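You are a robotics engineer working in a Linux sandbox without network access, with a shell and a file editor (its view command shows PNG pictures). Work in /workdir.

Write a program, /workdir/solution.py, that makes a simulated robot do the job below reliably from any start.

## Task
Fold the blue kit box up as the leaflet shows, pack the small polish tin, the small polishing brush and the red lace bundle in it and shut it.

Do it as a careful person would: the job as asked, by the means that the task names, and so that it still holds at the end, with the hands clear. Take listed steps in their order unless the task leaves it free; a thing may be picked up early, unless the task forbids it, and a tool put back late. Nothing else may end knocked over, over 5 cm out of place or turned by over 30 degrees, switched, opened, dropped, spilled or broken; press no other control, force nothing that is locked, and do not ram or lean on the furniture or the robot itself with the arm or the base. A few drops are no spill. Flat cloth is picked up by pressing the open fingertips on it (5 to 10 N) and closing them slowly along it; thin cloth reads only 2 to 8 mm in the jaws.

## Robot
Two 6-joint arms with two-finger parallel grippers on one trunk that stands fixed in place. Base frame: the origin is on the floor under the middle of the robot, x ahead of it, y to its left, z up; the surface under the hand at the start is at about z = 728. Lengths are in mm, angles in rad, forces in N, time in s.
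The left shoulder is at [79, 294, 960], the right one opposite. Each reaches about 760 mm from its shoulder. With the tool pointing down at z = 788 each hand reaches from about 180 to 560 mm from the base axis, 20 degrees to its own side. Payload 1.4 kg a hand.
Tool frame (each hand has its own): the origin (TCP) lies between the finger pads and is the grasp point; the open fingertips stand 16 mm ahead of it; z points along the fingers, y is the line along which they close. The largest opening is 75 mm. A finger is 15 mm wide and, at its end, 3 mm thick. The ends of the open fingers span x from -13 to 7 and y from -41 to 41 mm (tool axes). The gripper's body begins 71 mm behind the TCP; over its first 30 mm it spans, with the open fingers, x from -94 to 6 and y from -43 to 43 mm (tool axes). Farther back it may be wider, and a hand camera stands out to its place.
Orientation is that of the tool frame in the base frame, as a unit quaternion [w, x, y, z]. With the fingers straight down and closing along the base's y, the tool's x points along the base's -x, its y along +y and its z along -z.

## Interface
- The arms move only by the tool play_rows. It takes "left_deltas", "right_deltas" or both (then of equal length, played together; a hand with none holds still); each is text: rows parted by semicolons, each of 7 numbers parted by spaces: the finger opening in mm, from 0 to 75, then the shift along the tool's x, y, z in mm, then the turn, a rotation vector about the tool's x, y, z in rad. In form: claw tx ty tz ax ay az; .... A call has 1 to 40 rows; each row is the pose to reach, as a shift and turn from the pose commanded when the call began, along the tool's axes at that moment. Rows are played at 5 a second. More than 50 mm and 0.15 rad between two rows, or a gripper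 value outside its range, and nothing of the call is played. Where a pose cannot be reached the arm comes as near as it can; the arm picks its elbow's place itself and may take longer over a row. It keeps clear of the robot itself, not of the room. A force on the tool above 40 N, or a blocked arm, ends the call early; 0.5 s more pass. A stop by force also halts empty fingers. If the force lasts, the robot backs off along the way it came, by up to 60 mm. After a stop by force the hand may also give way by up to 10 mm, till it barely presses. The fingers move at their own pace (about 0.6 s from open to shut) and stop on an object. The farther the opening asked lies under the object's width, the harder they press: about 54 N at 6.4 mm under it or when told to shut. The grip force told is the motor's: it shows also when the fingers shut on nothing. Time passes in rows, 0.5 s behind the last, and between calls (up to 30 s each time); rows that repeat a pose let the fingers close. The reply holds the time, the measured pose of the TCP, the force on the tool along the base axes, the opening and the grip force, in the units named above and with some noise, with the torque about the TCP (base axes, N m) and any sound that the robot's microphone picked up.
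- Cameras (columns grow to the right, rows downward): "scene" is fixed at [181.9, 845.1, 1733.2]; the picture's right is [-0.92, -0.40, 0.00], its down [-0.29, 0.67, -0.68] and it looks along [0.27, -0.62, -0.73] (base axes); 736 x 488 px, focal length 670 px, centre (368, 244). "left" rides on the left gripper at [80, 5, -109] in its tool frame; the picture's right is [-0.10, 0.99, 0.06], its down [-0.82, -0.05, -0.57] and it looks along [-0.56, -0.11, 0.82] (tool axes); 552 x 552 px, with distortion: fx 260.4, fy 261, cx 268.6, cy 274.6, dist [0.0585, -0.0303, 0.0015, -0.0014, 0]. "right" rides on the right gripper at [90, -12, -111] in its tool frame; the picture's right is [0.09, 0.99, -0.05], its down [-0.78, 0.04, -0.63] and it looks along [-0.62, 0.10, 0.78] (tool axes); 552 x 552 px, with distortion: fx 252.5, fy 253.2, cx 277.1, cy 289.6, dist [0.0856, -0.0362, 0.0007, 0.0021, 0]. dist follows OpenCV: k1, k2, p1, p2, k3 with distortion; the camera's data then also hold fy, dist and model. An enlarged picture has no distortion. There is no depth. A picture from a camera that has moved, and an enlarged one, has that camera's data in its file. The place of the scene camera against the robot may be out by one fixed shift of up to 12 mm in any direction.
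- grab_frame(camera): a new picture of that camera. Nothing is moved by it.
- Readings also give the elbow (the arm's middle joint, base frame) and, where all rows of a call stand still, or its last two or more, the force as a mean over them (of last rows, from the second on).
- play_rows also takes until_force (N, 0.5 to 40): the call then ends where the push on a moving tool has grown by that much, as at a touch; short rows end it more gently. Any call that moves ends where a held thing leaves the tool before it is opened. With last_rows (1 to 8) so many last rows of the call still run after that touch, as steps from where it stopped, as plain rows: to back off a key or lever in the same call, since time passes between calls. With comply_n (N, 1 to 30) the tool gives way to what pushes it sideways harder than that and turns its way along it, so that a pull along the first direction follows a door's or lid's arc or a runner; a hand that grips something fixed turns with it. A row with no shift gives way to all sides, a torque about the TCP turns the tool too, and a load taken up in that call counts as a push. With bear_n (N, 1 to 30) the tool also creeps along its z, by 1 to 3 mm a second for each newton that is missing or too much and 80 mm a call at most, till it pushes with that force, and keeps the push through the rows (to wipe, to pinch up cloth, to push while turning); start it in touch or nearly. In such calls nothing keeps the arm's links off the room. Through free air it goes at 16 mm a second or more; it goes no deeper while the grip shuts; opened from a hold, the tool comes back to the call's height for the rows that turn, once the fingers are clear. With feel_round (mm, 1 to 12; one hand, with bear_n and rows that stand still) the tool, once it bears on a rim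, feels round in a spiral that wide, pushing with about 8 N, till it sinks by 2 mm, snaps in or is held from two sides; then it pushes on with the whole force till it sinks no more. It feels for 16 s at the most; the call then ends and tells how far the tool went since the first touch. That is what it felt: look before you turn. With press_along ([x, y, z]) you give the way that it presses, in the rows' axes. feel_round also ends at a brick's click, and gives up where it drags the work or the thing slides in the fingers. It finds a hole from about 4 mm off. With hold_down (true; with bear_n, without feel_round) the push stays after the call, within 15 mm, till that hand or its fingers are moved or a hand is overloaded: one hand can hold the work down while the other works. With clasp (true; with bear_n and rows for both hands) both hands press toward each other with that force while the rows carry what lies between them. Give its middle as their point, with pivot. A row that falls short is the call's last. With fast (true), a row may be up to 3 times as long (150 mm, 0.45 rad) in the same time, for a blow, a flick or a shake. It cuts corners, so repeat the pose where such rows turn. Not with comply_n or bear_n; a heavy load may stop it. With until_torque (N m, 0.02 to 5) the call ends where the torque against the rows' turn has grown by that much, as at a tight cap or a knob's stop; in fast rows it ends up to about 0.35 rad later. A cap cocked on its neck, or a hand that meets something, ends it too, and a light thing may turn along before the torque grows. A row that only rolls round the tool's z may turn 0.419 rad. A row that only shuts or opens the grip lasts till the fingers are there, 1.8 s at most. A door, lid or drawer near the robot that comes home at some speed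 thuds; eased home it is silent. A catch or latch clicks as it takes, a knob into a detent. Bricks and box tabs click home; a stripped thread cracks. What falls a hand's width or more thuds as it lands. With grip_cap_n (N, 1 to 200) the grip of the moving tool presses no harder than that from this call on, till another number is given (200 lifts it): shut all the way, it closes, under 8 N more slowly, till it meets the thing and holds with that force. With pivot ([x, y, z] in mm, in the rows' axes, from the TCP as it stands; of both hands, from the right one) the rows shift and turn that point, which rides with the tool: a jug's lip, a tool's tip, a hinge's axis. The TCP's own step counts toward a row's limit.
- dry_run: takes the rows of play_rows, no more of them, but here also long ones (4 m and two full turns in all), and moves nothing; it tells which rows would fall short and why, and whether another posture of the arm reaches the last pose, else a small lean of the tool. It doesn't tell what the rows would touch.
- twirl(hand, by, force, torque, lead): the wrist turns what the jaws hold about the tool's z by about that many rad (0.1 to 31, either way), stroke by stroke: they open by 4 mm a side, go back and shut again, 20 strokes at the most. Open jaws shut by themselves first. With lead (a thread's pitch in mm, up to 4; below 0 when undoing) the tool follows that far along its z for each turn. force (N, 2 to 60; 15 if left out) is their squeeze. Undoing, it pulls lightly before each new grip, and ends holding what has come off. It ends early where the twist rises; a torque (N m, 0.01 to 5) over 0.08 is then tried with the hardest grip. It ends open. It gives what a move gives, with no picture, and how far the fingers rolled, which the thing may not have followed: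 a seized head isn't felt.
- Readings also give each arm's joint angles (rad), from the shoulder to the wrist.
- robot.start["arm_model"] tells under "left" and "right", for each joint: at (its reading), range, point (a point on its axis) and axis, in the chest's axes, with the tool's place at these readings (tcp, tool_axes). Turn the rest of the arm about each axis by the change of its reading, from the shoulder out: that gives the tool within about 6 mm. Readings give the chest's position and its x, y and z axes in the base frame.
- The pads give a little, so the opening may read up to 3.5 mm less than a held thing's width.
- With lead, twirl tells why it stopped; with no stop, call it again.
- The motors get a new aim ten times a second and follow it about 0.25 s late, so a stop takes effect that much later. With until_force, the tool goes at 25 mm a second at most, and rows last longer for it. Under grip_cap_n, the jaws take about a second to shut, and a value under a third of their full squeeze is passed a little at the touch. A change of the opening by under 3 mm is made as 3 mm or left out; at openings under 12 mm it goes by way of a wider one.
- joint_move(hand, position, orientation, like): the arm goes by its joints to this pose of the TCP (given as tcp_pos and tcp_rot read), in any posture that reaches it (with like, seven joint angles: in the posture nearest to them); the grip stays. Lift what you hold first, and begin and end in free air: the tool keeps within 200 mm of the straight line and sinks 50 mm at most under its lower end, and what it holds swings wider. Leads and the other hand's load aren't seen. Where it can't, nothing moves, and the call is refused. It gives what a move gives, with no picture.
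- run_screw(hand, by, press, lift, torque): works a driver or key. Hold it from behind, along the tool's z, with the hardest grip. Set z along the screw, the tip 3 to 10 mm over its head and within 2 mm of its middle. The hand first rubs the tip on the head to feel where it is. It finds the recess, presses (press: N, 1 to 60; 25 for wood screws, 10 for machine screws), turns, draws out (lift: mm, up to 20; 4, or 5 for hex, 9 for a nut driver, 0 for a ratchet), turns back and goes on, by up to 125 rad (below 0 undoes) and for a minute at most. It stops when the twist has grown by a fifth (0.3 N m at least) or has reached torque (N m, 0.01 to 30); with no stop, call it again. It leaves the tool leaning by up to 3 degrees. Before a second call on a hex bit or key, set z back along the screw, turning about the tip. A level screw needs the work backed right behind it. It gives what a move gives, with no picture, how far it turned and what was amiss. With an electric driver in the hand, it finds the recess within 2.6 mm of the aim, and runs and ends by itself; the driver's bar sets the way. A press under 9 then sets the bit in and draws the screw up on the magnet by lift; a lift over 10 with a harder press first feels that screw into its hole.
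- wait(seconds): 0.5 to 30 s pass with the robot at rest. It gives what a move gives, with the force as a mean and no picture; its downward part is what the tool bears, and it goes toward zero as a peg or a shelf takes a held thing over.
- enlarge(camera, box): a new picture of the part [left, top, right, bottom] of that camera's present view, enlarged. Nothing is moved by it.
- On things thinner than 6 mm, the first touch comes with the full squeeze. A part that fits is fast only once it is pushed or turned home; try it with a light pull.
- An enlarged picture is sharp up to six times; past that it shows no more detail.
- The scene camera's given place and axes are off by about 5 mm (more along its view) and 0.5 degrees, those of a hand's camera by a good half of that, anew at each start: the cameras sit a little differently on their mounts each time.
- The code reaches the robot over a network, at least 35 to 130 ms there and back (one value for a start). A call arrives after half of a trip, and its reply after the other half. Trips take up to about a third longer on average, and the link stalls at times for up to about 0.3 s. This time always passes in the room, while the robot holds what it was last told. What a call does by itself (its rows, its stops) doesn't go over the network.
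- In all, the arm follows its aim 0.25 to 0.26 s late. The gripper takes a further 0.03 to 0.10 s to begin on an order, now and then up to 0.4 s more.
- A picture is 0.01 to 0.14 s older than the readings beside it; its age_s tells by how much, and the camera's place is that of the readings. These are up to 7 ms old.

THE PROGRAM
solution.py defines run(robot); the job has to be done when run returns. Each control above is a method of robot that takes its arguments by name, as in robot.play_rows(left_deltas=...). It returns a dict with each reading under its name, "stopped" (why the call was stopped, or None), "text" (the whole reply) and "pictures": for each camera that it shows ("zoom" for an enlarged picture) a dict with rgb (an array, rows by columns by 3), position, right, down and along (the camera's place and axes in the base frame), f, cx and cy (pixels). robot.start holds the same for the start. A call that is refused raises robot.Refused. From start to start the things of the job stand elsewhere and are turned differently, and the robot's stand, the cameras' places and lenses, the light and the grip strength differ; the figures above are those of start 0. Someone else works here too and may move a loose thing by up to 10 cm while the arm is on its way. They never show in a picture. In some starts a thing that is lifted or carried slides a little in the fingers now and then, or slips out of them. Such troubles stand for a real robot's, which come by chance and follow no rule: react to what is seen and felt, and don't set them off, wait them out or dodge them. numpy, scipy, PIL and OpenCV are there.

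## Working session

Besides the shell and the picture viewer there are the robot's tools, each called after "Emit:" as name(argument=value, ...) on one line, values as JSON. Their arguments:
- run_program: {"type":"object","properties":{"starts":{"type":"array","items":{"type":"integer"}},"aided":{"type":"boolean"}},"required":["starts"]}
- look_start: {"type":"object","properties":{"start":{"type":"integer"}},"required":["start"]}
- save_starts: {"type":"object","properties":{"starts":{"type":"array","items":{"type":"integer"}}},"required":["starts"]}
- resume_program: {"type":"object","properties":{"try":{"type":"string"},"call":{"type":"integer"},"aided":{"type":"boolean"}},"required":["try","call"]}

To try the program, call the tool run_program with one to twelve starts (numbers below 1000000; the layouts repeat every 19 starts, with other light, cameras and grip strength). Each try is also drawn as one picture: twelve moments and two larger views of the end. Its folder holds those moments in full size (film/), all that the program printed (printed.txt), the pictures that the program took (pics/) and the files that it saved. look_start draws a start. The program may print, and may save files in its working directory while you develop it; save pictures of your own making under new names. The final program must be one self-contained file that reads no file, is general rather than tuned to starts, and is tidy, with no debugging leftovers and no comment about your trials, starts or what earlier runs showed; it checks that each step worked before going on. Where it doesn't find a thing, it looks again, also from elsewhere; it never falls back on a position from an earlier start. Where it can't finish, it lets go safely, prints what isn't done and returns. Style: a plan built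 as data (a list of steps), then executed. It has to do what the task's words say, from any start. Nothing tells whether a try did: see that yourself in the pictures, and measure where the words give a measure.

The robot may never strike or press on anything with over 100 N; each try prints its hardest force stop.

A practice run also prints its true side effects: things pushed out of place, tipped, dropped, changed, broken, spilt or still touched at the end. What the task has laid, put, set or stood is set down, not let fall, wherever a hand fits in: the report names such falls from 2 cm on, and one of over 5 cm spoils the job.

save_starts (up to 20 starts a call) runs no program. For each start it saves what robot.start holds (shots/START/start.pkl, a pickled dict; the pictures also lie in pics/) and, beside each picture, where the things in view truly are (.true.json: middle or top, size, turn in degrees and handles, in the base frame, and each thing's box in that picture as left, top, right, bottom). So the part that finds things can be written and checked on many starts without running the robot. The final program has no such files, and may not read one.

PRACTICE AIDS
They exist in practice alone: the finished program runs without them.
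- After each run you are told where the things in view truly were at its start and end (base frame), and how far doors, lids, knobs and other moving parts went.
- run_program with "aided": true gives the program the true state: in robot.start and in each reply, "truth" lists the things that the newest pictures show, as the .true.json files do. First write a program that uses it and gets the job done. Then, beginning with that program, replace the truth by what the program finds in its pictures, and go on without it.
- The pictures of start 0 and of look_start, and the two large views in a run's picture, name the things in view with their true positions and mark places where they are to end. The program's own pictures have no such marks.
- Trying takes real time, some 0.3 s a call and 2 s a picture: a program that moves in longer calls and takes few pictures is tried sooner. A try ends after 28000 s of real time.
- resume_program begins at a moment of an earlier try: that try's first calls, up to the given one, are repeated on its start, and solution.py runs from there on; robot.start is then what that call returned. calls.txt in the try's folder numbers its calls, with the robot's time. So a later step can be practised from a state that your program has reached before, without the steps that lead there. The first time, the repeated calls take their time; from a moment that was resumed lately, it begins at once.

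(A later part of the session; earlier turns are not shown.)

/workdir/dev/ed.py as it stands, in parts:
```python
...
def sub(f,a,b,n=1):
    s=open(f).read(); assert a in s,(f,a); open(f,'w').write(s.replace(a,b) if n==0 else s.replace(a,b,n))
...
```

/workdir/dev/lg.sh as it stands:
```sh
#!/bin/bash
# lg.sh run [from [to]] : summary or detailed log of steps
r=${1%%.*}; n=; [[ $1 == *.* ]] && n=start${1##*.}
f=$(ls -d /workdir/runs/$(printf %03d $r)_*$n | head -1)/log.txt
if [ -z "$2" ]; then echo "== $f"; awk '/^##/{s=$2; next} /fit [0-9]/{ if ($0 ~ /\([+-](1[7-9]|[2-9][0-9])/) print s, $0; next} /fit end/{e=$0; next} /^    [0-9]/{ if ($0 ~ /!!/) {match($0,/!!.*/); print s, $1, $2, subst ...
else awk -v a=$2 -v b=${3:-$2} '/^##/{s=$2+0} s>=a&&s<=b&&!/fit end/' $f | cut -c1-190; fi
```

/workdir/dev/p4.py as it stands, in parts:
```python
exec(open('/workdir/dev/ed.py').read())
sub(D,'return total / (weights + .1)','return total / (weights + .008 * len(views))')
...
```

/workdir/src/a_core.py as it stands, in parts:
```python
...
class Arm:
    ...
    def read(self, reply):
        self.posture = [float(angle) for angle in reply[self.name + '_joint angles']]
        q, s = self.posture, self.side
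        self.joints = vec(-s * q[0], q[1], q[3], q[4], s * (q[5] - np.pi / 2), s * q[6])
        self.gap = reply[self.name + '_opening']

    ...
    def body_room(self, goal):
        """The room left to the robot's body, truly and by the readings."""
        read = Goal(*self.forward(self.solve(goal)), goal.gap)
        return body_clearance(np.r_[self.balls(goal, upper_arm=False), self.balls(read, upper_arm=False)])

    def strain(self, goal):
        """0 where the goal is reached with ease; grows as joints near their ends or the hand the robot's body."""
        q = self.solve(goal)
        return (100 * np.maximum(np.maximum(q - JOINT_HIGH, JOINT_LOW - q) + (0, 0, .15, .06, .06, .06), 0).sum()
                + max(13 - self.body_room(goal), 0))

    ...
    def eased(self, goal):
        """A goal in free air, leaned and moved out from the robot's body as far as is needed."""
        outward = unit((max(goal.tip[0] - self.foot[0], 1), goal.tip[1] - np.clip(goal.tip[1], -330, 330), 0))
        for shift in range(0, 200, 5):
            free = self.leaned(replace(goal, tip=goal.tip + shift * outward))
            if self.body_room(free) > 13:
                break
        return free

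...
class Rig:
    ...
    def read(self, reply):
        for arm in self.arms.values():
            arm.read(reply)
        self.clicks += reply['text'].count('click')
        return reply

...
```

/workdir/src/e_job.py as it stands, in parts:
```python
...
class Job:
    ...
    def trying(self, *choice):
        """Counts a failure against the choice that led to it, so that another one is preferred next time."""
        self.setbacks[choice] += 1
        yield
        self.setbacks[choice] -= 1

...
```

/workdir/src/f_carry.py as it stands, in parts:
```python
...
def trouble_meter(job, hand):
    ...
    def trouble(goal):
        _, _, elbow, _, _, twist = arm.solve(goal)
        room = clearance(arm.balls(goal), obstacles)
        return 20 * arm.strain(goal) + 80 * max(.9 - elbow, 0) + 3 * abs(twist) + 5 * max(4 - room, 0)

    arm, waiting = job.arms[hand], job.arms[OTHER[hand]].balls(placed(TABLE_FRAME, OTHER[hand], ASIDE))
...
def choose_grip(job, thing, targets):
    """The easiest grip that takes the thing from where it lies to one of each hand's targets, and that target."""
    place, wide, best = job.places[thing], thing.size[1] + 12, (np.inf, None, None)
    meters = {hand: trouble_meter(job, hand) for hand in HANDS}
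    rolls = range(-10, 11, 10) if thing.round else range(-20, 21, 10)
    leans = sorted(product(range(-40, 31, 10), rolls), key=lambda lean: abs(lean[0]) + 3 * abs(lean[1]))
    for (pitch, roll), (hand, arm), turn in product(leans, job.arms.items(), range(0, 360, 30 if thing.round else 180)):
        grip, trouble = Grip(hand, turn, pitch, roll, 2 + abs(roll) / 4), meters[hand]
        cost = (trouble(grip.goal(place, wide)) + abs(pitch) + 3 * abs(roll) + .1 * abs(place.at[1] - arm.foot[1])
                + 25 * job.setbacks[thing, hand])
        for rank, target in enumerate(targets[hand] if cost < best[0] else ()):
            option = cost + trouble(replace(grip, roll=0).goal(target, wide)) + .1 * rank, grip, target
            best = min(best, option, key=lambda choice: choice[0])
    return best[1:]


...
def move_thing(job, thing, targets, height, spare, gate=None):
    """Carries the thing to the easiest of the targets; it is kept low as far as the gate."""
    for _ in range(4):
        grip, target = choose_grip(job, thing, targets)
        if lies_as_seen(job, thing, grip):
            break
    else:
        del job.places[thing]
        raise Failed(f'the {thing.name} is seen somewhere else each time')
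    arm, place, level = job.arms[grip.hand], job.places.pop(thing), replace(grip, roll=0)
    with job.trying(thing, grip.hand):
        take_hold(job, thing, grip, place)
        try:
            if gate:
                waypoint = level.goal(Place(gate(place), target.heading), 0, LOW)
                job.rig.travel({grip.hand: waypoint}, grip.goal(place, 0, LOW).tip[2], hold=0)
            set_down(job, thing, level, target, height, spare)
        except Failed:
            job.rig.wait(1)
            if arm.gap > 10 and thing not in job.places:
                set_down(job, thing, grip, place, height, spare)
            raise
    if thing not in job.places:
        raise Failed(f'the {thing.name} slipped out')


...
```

```bash
cd /workdir && cat src/h_fold.py src/z_plan.py
```

```text
# ------------------------------------------------------------------ folding

HOLDING = pose((46, 0, CARD), aim(33, 0, 90), 20, -27 * Z)


def pry_side(job, hand, rest):
    """Presses the backs of the fingers on the side's cut edge and raises it, so that it stays ajar."""
    def on_edge(angle, inward, upward, out=45):
        return pose(SIDE_HINGE.at(angle, out - .35 * inward, -1.5) - deeper, aim(-angle / 2), 0,
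                    SIDE_HINGE.axes(angle) @ (-inward, upward, 0), FINGER_BACK)

    helper, deeper = OTHER[hand], 45 * np.sin(np.radians(rest)) * Z
    job.move({hand: [on_edge(rest, 0, 0, 53).shifted(12 * Z), on_edge(rest, 0, 0, 52), on_edge(rest, 0, -3, 50)]},
             step=5)
    job.move({hand: [on_edge(rest, 4, -3), on_edge(rest, 15, -4)],
              helper: [HOLDING, replace(HOLDING, force=HOLDING.force - 6 * X)]}, step=4, hold=2)
    job.move({hand: [on_edge(rest, 15, 0)]}, hold=0)
    for angle in np.arange(rest + 7, 56, 7):
        job.move({hand: [on_edge(angle, np.interp(angle, (28, 42), (15, 13.5)), min(.26 * (angle - rest), 5))]},
                 step=30, turn=.14, hold=0)
        x, _, z = job.where(hand) + deeper - SIDE_HINGE.point
        if np.hypot(x, z) < 30:
            job.move({hand: [on_edge(42, 0, 0), on_edge(42, 0, 0, 75)], helper: [HOLDING]})
            job.ease_off(helper)
            raise Failed('the fingers slipped off the edge')
        if np.degrees(np.arctan2(z, x)) > 36:
            break
    job.rig.wait(1.5)
    job.move({hand: [on_edge(30, 7, 2.5), on_edge(18, 2, 0), on_edge(18, 0, 0, 55)], helper: [HOLDING]}, step=5)


def fold_side(job, hand):
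    """Pries the side ajar, wedges a finger under it and folds it well past upright, since it springs back."""
    def wedge(point, force=(0, 0, 0), lean=45):
        return pose(point, aim(lean), 30, force, (0, -15, 0))

    def folding(angle, out, ahead=0, force=0):
        return pose(SIDE_HINGE.at(angle, out, ahead), aim(np.clip(170 - angle, 15, 45)), 0,
                    SIDE_HINGE.axes(angle)[:, 1] * force, FINGER_BACK)

    helper, rest = OTHER[hand], max(job.box.angles[hand + ' side'], 0)
    job.travel({helper: HOLDING.shifted(17 * Z), hand: pose((150, 0, 25), aim())})
    job.move({helper: [HOLDING.shifted(), HOLDING]}, step=6)
    if rest < 10:
        pry_side(job, hand, rest)
    job.move({hand: [wedge((150, 0, 40), lean=20), wedge((150, 0, 8))]}, turn=.12)
    job.move({hand: [wedge((146, 0, 2.5)), wedge((130, 0, 5), (-1, 0, 0))]}, step=5)
    push = Push(job, hand)
    for angle in 12, 30, 50, 70, 90:
        axes = SIDE_HINGE.axes(angle)
        push.to(wedge(SIDE_HINGE.at(angle, 33, -1.5), 5 * axes[:, 1]), (-2, -1, -1), (2, 14, 1), axes)
    job.move({hand: [wedge((112, 0, 32), (-1, 0, 0)), wedge((128, 0, 22)), wedge((150, 0, 25)),
                     pose((145, 0, 18), aim(45)), pose((130, 0, 18), aim(45))]}, step=8)
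    push = Push(job, hand)
    for angle in 45, 70, 90, 110, 128, 138, 149, 149, 149, 149, 149:
        push.to(folding(angle, 36, -1.5, angle / 35 if angle < 130 else 9),
                (-2, -1, -1), (2, 12, 1), SIDE_HINGE.axes(angle))
    job.rig.wait(5)
    job.move({hand: [folding(angle, 38) for angle in range(136, 60, -12)]}, step=5)
    job.ease_off(helper)


def fold_ear(job, hand, end):
    """Sweeps an ear in over the floor, pushing low down so that the side stays upright."""
    way = 1 if end == 'back' else -1
    hinge, helper = Hinge((96.5, 63.2 * way, 0), Z * way, Y * way), OTHER[hand]

    def on_ear(angle, out, height, force=1, facing=None):
        facing = angle if facing is None else facing
        spin = np.clip(90 + way * (facing - 90), 10, 100 if way > 0 else 130)
        axes = aim(np.interp(facing, (50, 110), (30, 15)), 0, spin)
        return pose(hinge.at(angle, out) + height * Z, axes, 0, force * hinge.axes(angle)[:, 1])

    job.travel({helper: pose((45, 0, 20), aim(26)), hand: pose((125, 106 * way, 12), on_ear(0, 0, 0).axes)}, 70)
    job.hold_down(helper, 20)
    for part in ([(-15, 45, 12), (10, 45, 12), (35, 45, 12)], [(55, 43, 14)], [(75, 40, 18)], [(95, 37, 22)],
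                 [(115, 37, 22), (136, 38, 20)]):
        job.move({hand: [on_ear(*spot) for spot in part]}, step=6)
    job.rig.wait(3)
    job.move({hand: [on_ear(angle, 42, 20, 0, 136) for angle in (115, 90, 70, 50)]}, step=8)
    job.ease_off(helper)


def grip_sides(job, grip):
    """Takes a side wall in each hand."""
    job.travel(both(replace(grip.shifted(42 * Z), gap=36)))
    job.move(both([replace(grip, gap=36)]), step=10)
    job.move(both([grip]), hold=4)
    job.expect_card(HANDS)


def release_sides(job, grip):
    job.move(both([replace(grip, gap=30)]), hold=3)
    job.move(both([replace(grip.shifted(42 * Z), gap=30)]))


def carry_tray(job, name):
    """Lifts the tray a little by its sides and sets it on a station."""
    job.station, station, grip = name, job.stations[name], pose((98, 0, 22), aim(12, -90))
    if job.box.is_near(station, 10, 4):
        return
    grip_sides(job, grip)
    job.move(both([grip.shifted(3 * Z)]))
    job.box = Box((*station.origin[:2], job.box.origin[2]), station.yaw, job.box.angles)
    job.move(both([grip.shifted(3 * Z), grip]), step=8, turn=.04, hold=3)
    release_sides(job, grip)
    job.look({})


def rock(job, hinge, grips):
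    """Rocks the tray over a crease, so that the table bends the panel beyond it; takes the first grip that is easy."""
    def strain(grip):
        return sum(arm.strain(placed(job.box, hand, goal)) for hand, arm in job.arms.items()
                   for goal in (grip, grip.shifted(42 * Z), hinge.swing(grip, -46)))

    grip = min(grips, key=strain)
    grip_sides(job, grip)
    job.move(both([replace(hinge.swing(grip, -angle), force=-min(angle / 8, 3) * Z)
                   for angle in np.linspace(0, 46, 6)]))
    job.rig.wait(3)
    job.move(both([hinge.swing(grip, -angle) for angle in np.linspace(46, 0, 7)]))
    release_sides(job, grip)


def start_front_wall(job):
    rock(job, FRONT_HINGE, [pose((98, -20, 20), aim(lean, 90)) for lean in (15, 18, 12, 21, 9)])


def start_back_wall(job):
    rock(job, BACK_HINGE, [pose((98, -12, 20), aim(lean, -90)) for lean in range(37, 18, -3)])


ROLLING = aim(20, 0, 90)
ROLL_AT = 28.0                              # where along the front wall it is rolled
ASTRIDE = pose((ROLL_AT, -63, 12), ROLLING, 2)


def roll_front_wall(job, hand, curled):
    """Raises the front wall and rolls its inner wall over the ears, down to the floor."""
    def on_inner_wall(wall, curl, out):
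        top = FRONT_HINGE.at(wall, 45, 0, -ROLL_AT) + 7 * FRONT_HINGE.axes(wall + min(90, .6 * curl))[:, 0]
        return top + FRONT_HINGE.axes(wall + curl) @ (out, -2.5, 0)

    def raising(wall):
        way, gap = FRONT_HINGE.axes(wall)[:, 1], 30 * (wall > 60)
        if curled > 55:
            return pose(FRONT_HINGE.at(wall, 34, -1.5, -ROLL_AT), rot(X, 22) @ ROLLING, 60, 4 * way, (0, 30, 0))
        return pose(on_inner_wall(wall, curled, 41) - (0, 2, 13), ROLLING, gap, 3 * way, (0, -gap / 2, 0))

    helper, holding, rest = OTHER[hand], pose((43, 5, CARD), aim(27, 0, 15), 0, -30 * Z), job.box.angles['front wall']
    job.travel({helper: holding.shifted(17 * Z), hand: raising(rest).shifted(vec(0, -10, -2))}, 70)
    job.hold_down(helper, 30)
    for angles in (22, 35, 50), (65, 80), (95,):
        push = Push(job, hand)
        for angle in np.maximum(angles, rest):
            push.to(raising(angle), (-2, -1, -1), (2, 7, 1), FRONT_HINGE.axes(angle))
    for curl in range(30, 166, 15):
        if curl > curled:
            point, way = on_inner_wall(90, curl, 31), FRONT_HINGE.axes(90 + curl)[:, 1]
            gap = min(56, point[1] + 84)
            job.move({hand: [pose(point, ROLLING, gap, 7 * way, (0, -gap / 2, 0))],
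                      helper: [replace(holding, force=holding.force - 4 * max(way[1], 0) * Y)]}, step=6)
            if np.linalg.norm(job.arms[hand].lag()) > 22:
                raise Failed('the inner wall does not roll over')
    job.move({hand: [ASTRIDE]}, hold=5)
    job.ease_off(helper)


def lock_front_wall(job, hand):
    """Squeezes the rolled wall with one hand and presses on it with the other, till both tabs have clicked."""
    helper, on_top, arm = OTHER[hand], pose((60, -60, 48), aim(32)), job.arms[hand]
    curled = job.box.angles['wall top'] + job.box.angles['inner wall']
    if curled < 150 or job.box.angles['front wall'] < 75:
        job.rig.clicks = 0
        roll_front_wall(job, hand, min(curled, 115))
    else:
        job.travel({hand: replace(ASTRIDE, gap=56), helper: on_top.shifted(17 * Z)}, 70)
    for press in 30, 32, 34:
        job.move({hand: [ASTRIDE]}, hold=5)
        for _ in range(3):
            if arm.gap > 9.3:
                job.move({hand: [ASTRIDE.shifted(4 * Z), replace(ASTRIDE, force=-1.5 * Z), ASTRIDE]}, hold=5)
        if arm.gap < 7:
            raise Failed('the rolled wall is not between the fingers')
        job.follow(hand, ASTRIDE)
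        job.travel({helper: on_top}, 65)
        job.move({helper: [replace(on_top, force=-press * Z)]}, hold=5)
        job.rig.move({hand: [replace(arm.goal, gap=44)]}, hold=4)
        job.ease_off(helper)
        if job.rig.clicks >= 2:
            break
    job.rig.move({hand: [arm.goal.shifted(58 * Z)]})
    if job.rig.clicks < 2:
        raise Failed('the tabs have not clicked home')


def start_wings(job):
    """Takes a lid wing in each hand and turns them up, one after the other."""
    def on_wing(angle, gap=0, off=(0, 0, 0)):
        return BACK_HINGE.swing(pose(WING_HINGE.at(angle, 20) + off - 2 * Y, aim(90 - angle) @ rot(Y, -12), gap), slope)

    slope = job.box.angles['back wall']
    job.travel(both(on_wing(35, 50, (25, 0, -8))))
    job.move(both([on_wing(35, 50, (-8, 0, -12))]), step=10)
    job.move(both([on_wing(35, 30, (-3, 0, -9)), on_wing(35, 15, (0, 0, -4)), on_wing(35)]), hold=4)
    job.expect_card(HANDS)
    for right, left in ((60, 80, 105), (35, 35, 35)), ((85, 65, 55, 55), (55, 75, 90, 105)):
        job.move({RIGHT: [*map(on_wing, right)], LEFT: [*map(on_wing, left)]}, hold=6)
    job.move({RIGHT: [on_wing(57)], LEFT: [on_wing(80), on_wing(57)]})
    job.move(both([on_wing(57, 14)]), hold=3)
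    job.move(both([on_wing(57, 14, (22, 0, 34))]))


def fold_wing(job, hand):
    """Presses the lid on the table and folds a wing almost flat on it; it springs back to upright."""
    def facing(angle):
        return rot(X, 22) @ aim(np.clip(170 - angle, 20, 52))

    helper, holding, slope = OTHER[hand], aim(42, -30, 90), job.box.angles['back wall']
    way_down = [pose(BACK_HINGE.at(angle, 70, off, 25), holding)
                for angle, off in ((slope, 15), (slope / 2, 1.5), (0, 1.5))]
    job.travel({helper: way_down[0], hand: pose((144, 180, 50), facing(0))})
    job.move({helper: way_down[1:]}, step=6)
    job.hold_down(helper, 16)
    job.move({hand: [pose((135, 180, 15), facing(0)), pose((118, 180, 15), facing(0))]}, step=8, hold=2)
    push, reached = Push(job, hand), 50
    for _ in range(16):
        angle = min(reached + 20, 153)
        axes, force = WING_HINGE.axes(angle), (angle - 45) / 16
        push.to(pose(WING_HINGE.at(angle, 27.5, .37 * force - 1.5), facing(angle), 0, force * axes[:, 1], FINGER_BACK),
                (-1, 0, 0), (1, force + 8, 0), axes, hold=2)
        x, _, z = job.where(hand, FINGER_BACK) - WING_HINGE.at(angle, 0, .37 * force - 1.5)
        reached = np.degrees(np.arctan2(z, x)) % 360
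        if reached > 148:
            break
    job.rig.wait(3)
    job.move({hand: [pose(WING_HINGE.at(angle, 30), facing(angle)) for angle in range(150, 50, -15)]}, step=5)
    job.move({hand: [pose((144, 180, 40), facing(0))]})
    job.move({helper: way_down[::-1]}, step=6)


def on_lid(back, lid, goal):
    """A goal told from the lid's crease as if the lid stood upright, at these angles of back wall and lid."""
    turn = rot(X, back + lid - 90)
    return Goal(BACK_HINGE.at(back, 45) + turn @ goal.tip, turn @ goal.axes, goal.gap, turn @ goal.force)


def raise_back_and_fold_flap(job, hand):
    """Forks the flap, swings back wall and lid upright, then grips the flap and turns it in."""
    def forking(angle):
        return rot(Z, np.interp(angle, (20, 80), (-25, 0))) @ aim(55, 0, np.interp(angle, (20, 90), (10, 90)))

    def under_flap(angle, along, force=0):
        return pose(BACK_HINGE.at(angle, 186, -1.5, along), forking(angle), 50,
                    force * BACK_HINGE.axes(angle)[:, 1], (0, -25, 0))

    def on_flap(back, lid, flap, gap=0):
        return on_lid(back, lid, pose((30, 0, 123) + 14 * rot(X, flap) @ Z, rot(X, flap) @ forking(90), gap))

    helper, low = OTHER[hand], job.box.angles['back wall'] - 6.5
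    job.travel({helper: pose((45, -22, 20), aim(28, -40, 70)), hand: under_flap(low, 140)}, 100)
    job.hold_down(helper, 24)
    job.move({hand: [under_flap(low, 64)]}, step=10)
    job.move({hand: [under_flap(angle, np.interp(angle, (35, 80), (60, 30)), 1.5)
                     for angle in np.linspace(low + 11, 96, 6)]})
    job.move({hand: [on_lid(90, 8, pose((30, -12, 137), forking(90), 26)), on_flap(90, 8, 0)]}, hold=6)
    job.expect_card([hand])
    job.move({hand: [on_flap(75, 0, 40), on_flap(60, 0, 80), on_flap(42, 0, 116)]}, hold=2)
    job.rig.wait(2.5)
    job.move({hand: [on_flap(47, 0, 66)]})
    job.move({hand: [on_flap(47, 0, 66, 16)]}, hold=3)
    job.move({hand: [on_flap(47, 0, 66, 16).drawn_back(100)]})
    job.ease_off(helper)


# ----------------------------------------------------------------- the plan

@dataclass
class Step:
    name: str
    action: callable
    arguments: tuple = ()
    creases: dict = field(default_factory=dict)     # the least, the likely and the greatest angle after the step
    tries: int = 3
    locks: tuple = ()                               # the creases that it locks square, which no angle tells


FOLDING_ORDER = RIGHT, LEFT
PACKING_ORDER = TIN, BRUSH, LACES
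PLAN = [
    Step('look over the table', survey),
    *[Step(f'set the {thing.name} out of the way', make_room, (thing,), tries=5) for thing in THINGS],
    Step('bring the flat box in front of the robot', bring_blank, ('sides',), tries=5),
    Step('gauge the hands against the box', gauge),
    *[Step(f'fold the {hand} side up', fold_side, (hand,),
           {hand + ' side': (76, 84, 105), hand + ' front ear': (-60, -13, 60), hand + ' back ear': (-60, -13, 60)},
           tries=8) for hand in FOLDING_ORDER],
    *[Step(f'fold the {hand} back ear in', fold_ear, (hand, 'back'),
           {hand + ' back ear': (72, 87, 115), hand + ' side': (50, 77, 110)}) for hand in FOLDING_ORDER],
    Step('loosen the back wall', start_back_wall, (), {'back wall': (12, 18, 50)}),
    Step('move the tray to where the front wall can be worked', carry_tray, ('front',)),
    *[Step(f'fold the {hand} front ear in', fold_ear, (hand, 'front'),
           {hand + ' front ear': (72, 87, 115), hand + ' side': (50, 81, 110)}) for hand in FOLDING_ORDER],
    Step('loosen the front wall', start_front_wall, (), {'front wall': (13, 21, 60)}),
    Step('roll the front wall over and lock it', lock_front_wall, (RIGHT,),
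         {'front wall': (82, 89.5, 98), 'wall top': (60, 84, 110), 'inner wall': (75, 95, 120)},
         locks=('front wall', 'wall top', 'inner wall', 'left side', 'right side',
                'left front ear', 'right front ear')),
    Step('move the tray to where the lid can be worked', carry_tray, ('lid',)),
    Step('loosen the lid wings', start_wings, (), {hand + ' wing': (35, 54, 125) for hand in HANDS}),
    *[Step(f'fold the {hand} lid wing in', fold_wing, (hand,), {hand + ' wing': (87, 96, 135)})
      for hand in FOLDING_ORDER],
    Step('raise the back wall and fold the flap in', raise_back_and_fold_flap, (RIGHT,),
         {'back wall': (25, 41, 70), 'lid': (-15, 2, 30), 'flap': (48, 63, 100)}),
    *[Step(f'pack the {thing.name}', pack, PACKING_ORDER[:count], tries=6)
      for count, thing in enumerate(PACKING_ORDER, 1)],
    Step('shut the lid', shut_lid, (RIGHT,), {'back wall': (78, 87, 98), 'lid': (85, 94, 130), 'flap': (45, 86, 130)}),
    Step('take the hands clear', withdraw),
]


def perform(job, step):
    """Does the step, after putting the box back on its station if it has strayed."""
    if job.station and step.action is not carry_tray and not job.box.is_near(job.stations[job.station], 25, 8):
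        upright = all(job.box.angles[hand + ' side'] > 65 for hand in HANDS)
        (carry_tray if upright else bring_blank)(job, job.station)
    step.action(job, *step.arguments)


def measure(job, step):
    job.look({crease: likely for crease, (_, likely, _) in step.creases.items()})


def check_creases(job, step):
    for crease, (least, _, greatest) in step.creases.items():
        if not least <= job.box.angles[crease] <= greatest:
            raise Failed(f'the {crease} stands at {job.box.angles[crease]:.0f} degrees')


def succeeds(job, step, action):
    try:
        action(job, step)
        return True
    except (Failed, job.rig.robot.Refused) as trouble:
        print(f'{step.name}: {trouble}')
        job.let_go()
        return False


def attempt(job, step):
    """Folding steps are judged by the angles that they leave; the other steps check themselves."""
    for _ in range(step.tries):
        done = succeeds(job, step, perform)
        if step.creases or job.station and not done:
            if not any(succeeds(job, step, measure) for _ in range(2)):
                return False
        if (done or step.creases and not step.locks) and succeeds(job, step, check_creases):
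            job.locked.update(step.locks)
            job.box.angles.update(dict.fromkeys(step.locks, 89.5))
            return True
    return False


def execute(job, steps):
    for index, step in enumerate(steps):
        if not attempt(job, step):
            print('Not done:', '; '.join(left.name for left in steps[index:]))
            return
    print('The box is folded, packed and shut.')


def run(robot):
    execute(Job(robot), PLAN)
```

```bash
cd /workdir && cat src/i_shut.py src/g_prepare.py
```

```text
# ----------------------------------------------------------------- shutting

FAR_TIP, NEAR_TIP = (4, -20, 0), (4, 20, 0)
WALL_GRIP = pose((79, -63.2, 41.5), aim(57, 0, 90), 2)
LID_HINGE = Hinge((0, 72, 48), -X, -Y)


def lower_lid(job, hand):
    """One hand holds the front wall while the other swings the lid over, till the wings are in."""
    def behind_lid(back, lid, off=0, force=(0, 0, 0), aside=0):
        back, lid = np.maximum((back, lid), np.minimum(rest, (88, 68)))
        total = back + lid
        toward = np.interp(total, (50, 90), (-20, 0))
        spot = on_lid(back, lid, pose((np.interp(total, (50, 85), (55, 0)) + aside, 2 + off, 98), UPRIGHT)).tip
        return pose(spot, aim(55, toward, toward + np.interp(total, (90, 136, 158), (0, 40, 64))), 40, force, FAR_TIP)

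    helper, rest = OTHER[hand], (job.box.angles['back wall'], job.box.angles['lid'])
    job.travel({helper: replace(WALL_GRIP.shifted(22 * Z), gap=28), hand: behind_lid(*rest, 28, aside=75)}, 100)
    job.move({helper: [replace(WALL_GRIP, gap=28)]}, step=10, hold=3)
    job.move({helper: [WALL_GRIP]}, hold=4)
    job.expect_card([helper], 3 * CARD)
    job.move({hand: [behind_lid(*rest, 28)], helper: [replace(WALL_GRIP, force=-8 * Z)]}, step=10)
    push = BracedPush(job, hand)
    job.move({hand: [behind_lid(55, 8, 14, (0, -.7, .3)), behind_lid(70, 10, 5, (0, -1.2, 0))]}, step=10, hold=2)
    job.move({hand: [behind_lid(85, 13, 0, (0, -1.7, 0))]}, step=10, hold=2)
    for lid, y, z in (26, -1.7, -.7), (39, -1.4, -1.5), (50, -1, -2), (60, -.7, -2.2), (68, -.5, -2.2):
        for _ in range(2):
            push.to(behind_lid(88, lid, 0, (0, y, z)), (-1, -3, -4), (1, 0, 1))


def rolled(by):
    """The hand lies along the lid; rolling it takes the near finger down in front of the flap."""
    return rot(X, np.interp(by, (0, 30), (0, 18))) @ aim(55, 0, np.interp(by, (-22, 0, 30), (64, 90, 105)))


def backing(point, force=(0, 0, 0)):
    return pose(point, aim(20), 70, force, (4, -35, 0))


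def hold_lid_ajar(job, hand, out):
    """The far finger keeps the lid where the wings are in and the flap still clears the wall."""
    push = BracedPush(job, hand)
    for by in -8, 4, 4:
        push.to(pose(LID_HINGE.at(21.5, out), rolled(by), 40, -1.8 * Z, FAR_TIP), (-.5, -1, -5), (.5, .5, 1))


def tuck_flap(job, hand):
    """The near finger pushes the flap over the wall, then takes it down; tells whether it got behind the wall."""
    def push_to(y, z, inward, downward):
        by = np.interp(z, (55, 66, 73, 82), (28, 25, 21, 10))
        push.to(pose((0, y, z), rolled(by), 40, (0, inward, -downward), NEAR_TIP), (-1.5, 0, -7), (.5, 12, 0))
        return job.where(hand, NEAR_TIP)[1:]

    push = BracedPush(job, hand)
    for stage in (-56, 82, 1, 1), (-53, 81, 2, .8), (-47, 78, 4, .6), (-47, 77, 4, .6):
        y, z = push_to(*stage)
    for _ in range(5):
        if y < -48:
            y, z = push_to(-44, 75, 5.2, .6)
    for _ in range(14):
        if y > -53 and z > 53:
            y, z = push_to(-45, max(z - 6, 48), 5, 1.6)
    return y > -53 and z < 56


def press_lid(job, hand):
    """Tells whether the lid went all the way down."""
    spot, push = job.where(hand, FAR_TIP), BracedPush(job, hand)
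    for by in 20, 0, -15:
        push.go(pose(spot, rolled(by), 44, -2 * Z, FAR_TIP))
    for z in 60, 54, 54, 50, 50, 50:
        push.to(pose((0, spot[1] - 3, z), rolled(-15), 44, -2 * Z, FAR_TIP), (-.5, -.3, -6), (.5, .5, 0))
    job.rig.wait(4)
    return job.where(hand, FAR_TIP)[2] < 54


def shut_lid(job, hand):
    """One hand works the lid and its flap; once the wings are in, the other one backs the box up."""
    helper, opened = OTHER[hand], replace(WALL_GRIP, gap=20)
    lower_lid(job, hand)
    out = np.linalg.norm((job.where(hand, FAR_TIP) - LID_HINGE.point)[1:])
    hold_lid_ajar(job, hand, out)
    job.move({helper: [WALL_GRIP, opened]}, hold=2)
    job.move({helper: [opened.shifted(vec(25, 0, 20)), pose((140, -50, 75), opened.axes, 20),
                       pose((135, 85, 70), aim(30, 0, 30), 50), backing((35, 84, 50)), backing((35, 80, 8))]}, turn=.12)
    job.move({helper: [backing((35, 75, 2)), backing((35, 75, 0), -8 * Z)]}, step=5)
    for _ in range(3):
        with suppress(Slipped):
            hold_lid_ajar(job, hand, out)
            if tuck_flap(job, hand) and press_lid(job, hand):
                break
    else:
        raise Failed('the flap does not go in')
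    job.ease_off(hand)
    job.move({helper: [backing((35, 75, 0)), backing((35, 88, 10)), backing((60, 90, 90))]})


def withdraw(job):
    job.rig.travel({hand: placed(TABLE_FRAME, hand, ASIDE) for hand in HANDS}, job.box.origin[2] + 120)


# ------------------------------------------------------------ getting ready

GAUGING = [pose((130, 0, 120), aim(0, 0, 20)), pose((130, -40, 60), aim(10, 0, 90)),
           pose((100, 0, 80), aim(45, 20, 20)), pose((130, 150, 70), aim(45, -30, 40)),
           pose((110, 40, 100), aim(35, -50, 40)), pose((110, 30, 50), aim(20, -40, -10))]


def around(half):
    """Points all along a symmetric outline."""
    corners = np.array(symmetric(half), float)
    return np.concatenate([np.linspace(a, b, 1 + int(np.linalg.norm(b - a) / 20), endpoint=False)
                           for a, b in zip(corners, np.roll(corners, -1, 0))])


BLANK_ZONE = around([(92, -163), (141, -110), (141, 100), (129, 214), (77, 271)])
FINGER_ZONE = around([(92, -163), (165, -115), (165, 115), (129, 214), (77, 271)])
HAND_ZONE = around([(100, -170), (190, -125), (222, -15), (222, 95), (195, 235), (100, 275)])
# Spots on the rim, and the force with which a finger there turns the pinned blank to the left.
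RIM_SPOTS = {(132, 178): (-2.7, 0), (85, 253): (-2, -.6), (-118, 119): (0, -2.8),
             (-144, -55): (3, 0), (-95, -134): (1.8, 0), (116, -125): (0, 3)}


def survey(job):
    views = job.look_from(SURVEY, TABLE_FRAME)
    fit = find_blank(views, job.doubts, TABLE_FRAME.origin[2])
    job.box, job.doubts = fit.box, {arm: fit.doubt(arm) for arm in job.doubts}
    job.places = find_things(views, job.box, {})
    seek(job, [SEARCH])
    job.table = TableMap(views, job.box, job.places)
    choose_stations(job)
    choose_turning_point(job)


def choose_stations(job):
    """Where the box is to stand for the sides, for the front wall and for the lid."""
    def overhang(*corner):
        return table.short(table.inland, origins[:, None] + TABLE_FRAME.spread(symmetric([corner])), 0)

    table = job.table
    origins = Grid((382, 8), 46, 4).xy.reshape(-1, 2)
    crowding = 20 * table.short(table.room, origins[:, None] + TABLE_FRAME.spread(FINGER_ZONE), 10)
    stretch = np.maximum(origins[:, 0] + .35 * np.abs(origins[:, 1] - 10) - 388, 0)
    sides = origins[np.argmin(np.linalg.norm(origins - (406, 10), axis=1) + crowding
                              + 4 * overhang(40, -105) + 10 * overhang(165, -15))]
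    lid = origins[np.argmin(np.linalg.norm(origins - sides, axis=1) + crowding + 10 * stretch + 15 * overhang(95, -62))]
    spots = {'sides': sides, 'front': (max(sides[0], 406), sides[1]), 'lid': lid}
    job.stations = {name: Box((*spot, job.box.origin[2]), -90) for name, spot in spots.items()}


def way_through(start, turning_point, end):
    """Poses of the blank as it slides to the turning point, turns there and slides on."""
    turn, via = wrap(end.yaw - start.yaw), vec(*turning_point, start.origin[2])
    return ([start.with_middle(middle, start.yaw) for middle in np.linspace(start.middle, via, 4)]
            + [start.with_middle(via, start.yaw + part) for part in np.linspace(0, turn, 2 + int(abs(turn) / 10))]
            + [start.with_middle(middle, end.yaw) for middle in np.linspace(via, end.middle, 4)])


def choose_turning_point(job):
    def cost(point):
        swept = np.concatenate([box.spread(BLANK_ZONE) for box in way_through(start, point, end)[1:]])
        return (30 * table.short(table.room, swept, 15) + 10 * table.short(table.inland, point[None], 90)
                + 5 * max(np.linalg.norm(point - (420, 0)) - 130, 0) + 20 * max(350 - point[0], 0)
                + table.short(things, swept, 10)
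                + np.hypot(np.linalg.norm(point - start.middle[:2]), np.linalg.norm(point - end.middle[:2])))

    table, start, end = job.table, job.box, job.stations['sides']
    things = table.away_from(job.outlines())
    job.turning_point = min(Grid((start.middle + end.middle) / 2, 120, 12).xy.reshape(-1, 2), key=cost)


def parking_places(job, thing, needed):
    """For each hand, the best free places near the thing."""
    table, place = job.table, job.places[thing]
    others = table.away_from(job.outlines(thing))
    spots, found = Grid((440, 0), vec(190, 560), 8).xy.reshape(-1, 2), {hand: [] for hand in HANDS}
    for heading in place.heading + np.arange(0, 180, 30):
        outlines = spots[:, None] + Place(np.zeros(3), heading).outline(thing)
        cost = (np.linalg.norm(spots - place.at[:2], axis=1) + .2 * abs(wrap(2 * (heading - place.heading)))
                + 30 * table.short(needed, outlines, 12) + 30 * table.short(table.inland, outlines, 30)
                + 30 * table.short(np.minimum(table.room, others), outlines, 22)
                + 5 * table.short(table.headroom, outlines, 60))
        for hand, arm in job.arms.items():
            total = cost + 10 * np.maximum(np.abs(np.linalg.norm(spots - arm.foot[:2], axis=1) - 370) - 130, 0)
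            found[hand].append((total.min(), spots[total.argmin()], heading))
    ranked = {hand: sorted(options, key=lambda option: option[0]) for hand, options in found.items()}
    return {hand: [Place(vec(*spot, place.at[2]), heading + turn) for cost, spot, heading in options
                   for turn in (0, 180) if cost < options[0][0] + 120] for hand, options in ranked.items()}


def make_room(job, thing):
    """Sets the thing aside if it lies where the blank or the hands will pass."""
    seek(job)
    way = way_through(job.box, job.turning_point, job.stations['sides'])
    needed = job.table.away_from([box.spread(BLANK_ZONE) for box in way]
                                 + [box.spread(HAND_ZONE) for box in job.stations.values()])
    if job.table.short(needed, job.places[thing].outline(thing), 3):
        move_thing(job, thing, parking_places(job, thing, needed), LOW, 16)


def touching(job, hand, point, axes, force=(0, 0, 0)):
    axes = placed(TABLE_FRAME, hand, pose(Z, axes)).axes
    return job.arms[hand].leaned(pose(vec(*point[:2], job.box.origin[2]), axes, 0, force))


def lean_of(goal):
    return np.degrees(np.arccos(min(-goal.axes[2, 2], 1)))


def stroke(job, hand, goals, press):
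    """Draws the fingertips through the goals while they press down."""
    arm, end = job.arms[hand], goals[-1].shifted()
    path = [goals[0].shifted(), replace(goals[0], force=-press * Z)]
    for last, goal in zip(goals, goals[1:]):
        force = goal.force + press * (.5 * unit(goal.tip - last.tip) - Z)
        path += [replace(last.towards(goal, .3), force=force), replace(goal, force=force)]
    job.rig.move({hand: path}, step=12, hold=3)
    for _ in range(3):
        lag = limit((end.tip - arm.pose()[0]) * (1, 1, 0), 15)
        if np.linalg.norm(lag) > 4 and arm.strain(arm.goal.shifted(lag)) < 14:
            job.rig.move({hand: [replace(arm.goal, tip=arm.goal.tip + lag)]}, step=6, hold=2)
    job.rig.move({hand: [replace(end, force=-.6 * press * Z), end, end.shifted(20 * Z)]})


def drag_blank(job, shift):
    """One hand presses on the blank, near its middle, and draws it along."""
    middle = job.box.middle[:2] + 20 * unit(shift)
    hand = LEFT if middle[1] + shift[1] / 2 > 0 else RIGHT
    ways = [[touching(job, hand, middle + (ahead, 0) + share * shift, aim(10, 0, 30)) for share in (0, 1.08)]
            for ahead in (0, 25, -25, 50, -50, 75, -75)]
    goals = min(ways, key=lambda way: sum(job.arms[hand].strain(goal) + max(lean_of(goal) - 16, 0) for goal in way))
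    job.rig.travel({hand: goals[0].shifted(15 * Z), OTHER[hand]: placed(TABLE_FRAME, OTHER[hand], ASIDE)},
                   job.box.origin[2] + 70)
    stroke(job, hand, goals, 10)


def turn_blank(job, by):
    """One hand pins the blank's middle while the other pushes its rim round, as far as is easy."""
    def option(hand, spot, share):
        arm, helper = job.arms[hand], job.arms[OTHER[hand]]
        stages = [box.with_middle(box.middle, box.yaw + turn)
                  for turn in np.linspace(-4 * way, share * by, 2 + int(abs(share * by) / 10))]
        points = np.array([stage.spread(vec(*spot) * (way, 1)) for stage in stages])
        goals = [touching(job, hand, point, aim(0, 0, 90), stage.axes[:, :2] * (way, 1) @ RIM_SPOTS[spot])
                 for point, stage in zip(points, stages)]
        pin = touching(job, helper.name, box.middle, aim(35, 0, 30))
        room = min(clearance(arm.balls(goal), helper.balls(pin)) for goal in goals)
        aside = (arm.side * (points[:, 1] - box.middle[1])).min()
        cost = (job.table.short(job.table.inland, points, 20) + max(map(arm.strain, goals)) + helper.strain(pin)
                + 2 * max(22 - room, 0) + max(map(lean_of, goals)) - 10 * share - .08 * aside
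                + 25 * job.setbacks[hand, spot])
        return cost, hand, spot, goals, pin

    box, way = job.box, np.sign(by)
    options = [option(*choice) for choice in product(HANDS, RIM_SPOTS, (1, .7, .4))]
    _, hand, spot, goals, pin = min(options, key=lambda choice: choice[0])
    with job.trying(hand, spot):
        job.rig.travel({hand: goals[0].shifted(15 * Z), OTHER[hand]: pin.shifted(15 * Z)}, box.origin[2] + 70)
        job.hold_down(OTHER[hand], 8)
        job.rig.move({hand: [goals[0].shifted()]}, step=6, hold=0)
        level = job.feel_table(hand)
        stroke(job, hand, [replace(goal, tip=goal.tip + level * Z) for goal in goals], 2.5)
        job.ease_off(OTHER[hand])


def find_blank_again(job):
    ahead = np.clip(job.box.middle[0] - 40, 330, 420)
    views = job.look_from([pose((140, ahead, 170), aim(0, 0, 15))], TABLE_FRAME)
    job.box = refit_box(match_silhouette(job.box, views, 170, range(-69, 70, 3))[0], views)


def bring_blank(job, name):
    """Draws the blank to where it has room to turn, turns it and draws it on to a station."""
    station = job.stations[name]
    for slack in np.linspace(1, 2.2, 16):
        find_blank_again(job)
        turn = wrap(station.yaw - job.box.yaw)
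        shift = (station.middle[:2] if abs(turn) < 15 else job.turning_point) - job.box.middle[:2]
        if abs(turn) > 3 * slack and np.linalg.norm(shift) < 30:
            turn_blank(job, np.clip(turn, -62, 62))
        elif np.linalg.norm(shift) > 6 * slack:
            drag_blank(job, limit(shift, 140))
        else:
            job.station = name
            return
    raise Failed('the flat box does not follow the hands')


def gauge(job):
    """Learns from pictures of the blank, and by touching it, where the fingertips truly are."""
    fit = fit_blank(job.box, job.look_from(GAUGING, job.box, 50), job.doubts, 3)
    job.travel(both(pose((120, 0, 15), aim())), 50)
    job.move(both([pose((120, 0, 0), aim()), pose((120, 0, 0), aim(), 0, -3 * Z)]), step=5, hold=3)
    for arm in job.arms.values():
        fit.touch(arm, CARD - .3)
    job.doubts = {arm: fit.doubt(arm) for arm in job.doubts}
    job.move(both([pose((120, 0, CARD), aim()), pose((120, 0, 25), aim())]))
```

```bash
cd /workdir && cat dev/t50.py; cat dev/t48.py; dev/lg.sh 93.320 | grep -n -i -E "grip|cut short|tin" | head -40
```

```text
exec(open('/workdir/dev/lib.py').read())
job=ck('93.320',21); print(job.places); arm=job.arms[LEFT]
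grip,t=choose_grip(job,TIN,{h:berths(job,TIN,h) for h in HANDS}); print(grip)
p=Place(vec(240,429,job.box.origin[2]),job.places[TIN].heading)
for g in grip.goal(p,75,50),grip.goal(p,75),replace(grip.goal(p,75,-10),force=-1.5*Z):
    arm.goal=grip.goal(p,75,65); o=arm.orders([g])[0]
    for name,h in ('true',g),('read',Goal(*arm.forward(arm.solve(g)),75)),('order',o):
        b=arm.balls(h,False); c=np.array([body_clearance(x[None]) for x in b]); print(name,h.tip,'%.0f'%c.min(),c.argmin(),b[c.argmin()],arm.inverse(h.tip,h.axes),'cam',b[4],'%.0f'%c[4],'upper %.0f'%clearance(b[:19],arm.balls(h)[-4:]))
arms,V=run_views('93.316',[426,427,429,430]); b=V[0].box; b.angles.update({'back wall':38,'lid':10,'flap':62}); b=refit_box(b,V)
sheet([draw(b,v,1.2) for v in V[:2]],'../pics/s.png',2); print(b.angles['flap'],b.angles['lid'])
names=['flap']
for b.angles['flap'] in range(40,125,6): print(b.angles['flap'],support(b,V,names,3),'%.0f'%merit(b,V,names,3))
"""feasibility of packing from places near the robot"""
__name__='x'; exec(open('/workdir/dev/fake.py').read())
Job.feel_table=lambda s,h:0
def seen(job,thing,grip):
    p=job.places[thing]
    for goal in vantages(job,grip,p)[:1]:
        job.rig.travel({grip.hand:goal,OTHER[grip.hand]:placed(TABLE_FRAME,OTHER[grip.hand],ASIDE)},p.at[2]+100)
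        local=(p.at-goal.tip)@goal.axes-CAMERA; seen.info='steep %.2f off %2.0f'%(unit(goal.tip+goal.axes@CAMERA-p.at)[2],np.degrees(np.arccos(unit(local)@unit((-.59,0,.8)))))
    seen.grip=grip; return True
lies_as_seen=seen
_f=fmove
def fm(rig,paths,*a,**k):
    _f(rig,paths)
    for h in paths:
        if rig.arms[h].gap==0: rig.arms[h].gap=TH.size[1]
    fr=sys._getframe(1)
    while fr.f_code.co_name in('travel',): fr=fr.f_back
    REC[-1]=(fr.f_code.co_name,fr.f_lineno)+REC[-1][2:]
Rig.move=fm
def trial(th,x,y,h,bx=346):
    global TH; TH=th
    job=Job(FR); job.box=Box((bx,20,728),-90)
    for s in PLAN[:21]: job.box.angles.update({c:v[1] for c,v in s.creases.items()})
    for a in job.arms.values(): a.error=a.error*0
    job.look({}); REC.clear(); job.places={th:Place(vec(x,y,728),h)}
    gate=lambda place: job.box.origin+job.box.axes@(175*np.sign((place.at-job.box.origin)@job.box.axes[:,0]),-10,0)
    t0=time.time()
    try: move_thing(job,th,{hand:berths(job,th,hand) for hand in HANDS},HIGH,10,gate if np.linalg.norm(job.places[th].at-job.box.origin)>190 else None)
    except Failed as e: print('failed',e)
    g=seen.grip
    print(th.name.split()[-1],x,y,h,'|',g.hand[0],g.turn,g.pitch,g.roll,seen.info,'%.1fs |'%(time.time()-t0),' '.join('%s:%d'%(f[:6],l)+(' a%.0f'%a if a<15 else '')+(' b%.0f'%b if b<11 else '')+(' J%d%+.2f'%(e.argmax()+1,e.max()) if e.max()>-.02 else '')+';' for f,l,a,b,e in REC if a<15 or b<11 or e.max()>-.02)[:150])
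if len(sys.argv)<2:
  for x,y in [(220,425),(143,465),(125,440),(150,400),(170,350),(190,300),(210,300),(180,200),(200,100),(230,-300),(160,510),(110,520)]:
    trial(TIN,x,y,0)
    for h in (0,45,90,135): trial(BRUSH,x,y,h)
else: exec(sys.argv[1])
4:0   find polish tin 12 (array([238., 424.]), -8) ([220.0, 425.0, 739.0], -59.0) [18. -1.]
8:21   find polish tin 1 (array([240., 429.]), 2) ([220.0, 425.0, 739.0], -59.0) [20.  4.]
10:21 pack the polish tin: a move was cut short (left hand out of reach, approached as far as the arm can: row 3 (row 3: the arm would meet the robot's body; short by 9.0 mm and 0.017 rad))
11:21   find polish tin 4 None ([220.0, 425.0, 739.0], -59.0) None
12:21   find polish tin 12 (array([237., 424.]), 4) ([220.0, 425.0, 739.0], -59.0) [17. -1.]
13:21   find polish tin 1 (array([240., 428.]), -4) ([220.0, 425.0, 739.0], -59.0) [20.  3.]
15:21 pack the polish tin: a move was cut short (left hand out of reach, approached as far as the arm can: row 2 (row 2: the arm would meet the robot's body; short by 4.0 mm and 0.0 rad))
16:21   find polish tin 4 None ([220.0, 425.0, 739.0], -59.0) None
17:21   find polish tin 12 (array([237., 424.]), 8) ([220.0, 425.0, 739.0], -59.0) [17. -1.]
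18:21   find polish tin 1 (array([241., 428.]), -6) ([220.0, 425.0, 739.0], -59.0) [21.  3.]
19:21   find polish tin 4 (array([360.2,  12.6]), 4) ([351.0, 17.0, 742.0], -157.0) [ 9.2 -4.4]
20:22   find polish tin 4 (array([360.2,  12.2]), -2) ([351.0, 17.0, 742.0], -157.0) [ 9.2 -4.8]
23:22   find polish tin 4 (array([359.9,  13.5]), 6) ([351.0, 17.0, 742.0], -157.0) [ 8.9 -3.5]
25:23   find polish tin 4 (array([360.2,  13.4]), 8) ([351.0, 17.0, 742.0], -157.0) [ 9.2 -3.6]
29:23   find polish tin 4 (array([360. ,  12.2]), -4) ([351.0, 17.0, 742.0], -157.0) [ 9.  -4.8]
```

```bash
cd /workdir/dev && cat > /tmp/e1.py <<'EOF'
exec(open('/workdir/dev/ed.py').read())
sub(P,"'flap': (48, 63, 100)})","'flap': (48, 63, 135)})")
sub(F,"""        return 20 * arm.strain(goal) + 80 * max(.9 - elbow, 0) + 3 * abs(twist) + 5 * max(4 - room, 0)
""","""        return (20 * arm.strain(goal) + 80 * max(.9 - elbow, 0) + 3 * abs(twist) + 5 * max(4 - room, 0)
                + max(55 - arm.body_room(goal), 0))
""")
sub(F,"""                + 25 * job.setbacks[thing, hand])""","""                + 20 * job.setbacks[thing, hand] + 10 * job.setbacks[thing, hand, turn, pitch])""")
sub(F,"""    with job.trying(thing, grip.hand):
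""","""    with job.trying(thing, grip.hand), job.trying(thing, grip.hand, grip.turn, grip.pitch):
""")
sub(A,"if self.body_room(free) > 13:","if self.body_room(free) > 18:")
EOF
python3 /tmp/e1.py; cat ed.py | head -20; timeout 500 python3 t48.py "
for x,y in [(220,425),(240,429),(143,465),(190,300),(230,-300),(400,300),(560,250)]:
    trial(TIN,x,y,0); trial(BRUSH,x,y,45); trial(BRUSH,x,y,90)
"
```

```text
import re,os
os.chdir('/workdir')
def sub(f,a,b,n=1):
    s=open(f).read(); assert a in s,(f,a); open(f,'w').write(s.replace(a,b) if n==0 else s.replace(a,b,n))
def between(f,a,b,new):
    s=open(f).read(); i=s.index(a); j=s.index(b,i) if b else len(s); open(f,'w').write(s[:i]+new+s[j:])
A,B,C,D,E,F,G,H,I,P=['src/'+f for f in sorted(os.listdir('src')) if f.endswith('.py')]
tin 220 425 0 | l 330 0 0 steep 0.91 off 12 2.2s | 
brush 220 425 45 | l 0 10 0 steep 0.95 off  9 0.9s | 
brush 220 425 90 | l 0 0 0 steep 0.91 off 12 0.9s | 
tin 240 429 0 | l 300 0 0 steep 0.91 off 12 2.2s | 
brush 240 429 45 | l 0 0 10 steep 0.91 off 13 0.9s | 
brush 240 429 90 | l 0 0 0 steep 0.91 off 12 0.8s | 
tin 143 465 0 | l 120 0 0 steep 0.98 off 26 2.2s | 
brush 143 465 45 | l 0 10 -20 steep 0.91 off 12 0.9s | 
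brush 143 465 90 | l 0 0 20 steep 0.89 off 14 0.9s | 
tin 190 300 0 | l 330 20 0 steep 0.99 off  7 2.8s | 
brush 190 300 45 | l 0 10 20 steep 0.93 off 12 0.9s | take_h:119 b10;
brush 190 300 90 | l 0 0 20 steep 0.87 off 13 1.1s | take_h:115 b6; take_h:119 b6;
tin 230 -300 0 | r 90 0 0 steep 0.91 off 12 2.6s | 
brush 230 -300 45 | r 0 10 0 steep 0.95 off  9 0.9s | 
brush 230 -300 90 | r 0 0 0 steep 0.91 off 12 0.9s | 
tin 400 300 0 | l 0 0 0 steep 0.91 off 12 2.0s | 
brush 400 300 45 | l 0 0 0 steep 0.91 off 12 0.8s | 
brush 400 300 90 | l 0 0 0 steep 0.91 off 12 0.9s | 
tin 560 250 0 | l 270 0 0 steep 0.91 off 12 2.3s | 
brush 560 250 45 | l 0 -10 0 steep 0.86 off 16 0.8s | 
brush 560 250 90 | l 0 0 0 steep 0.91 off 12 0.9s | 
```

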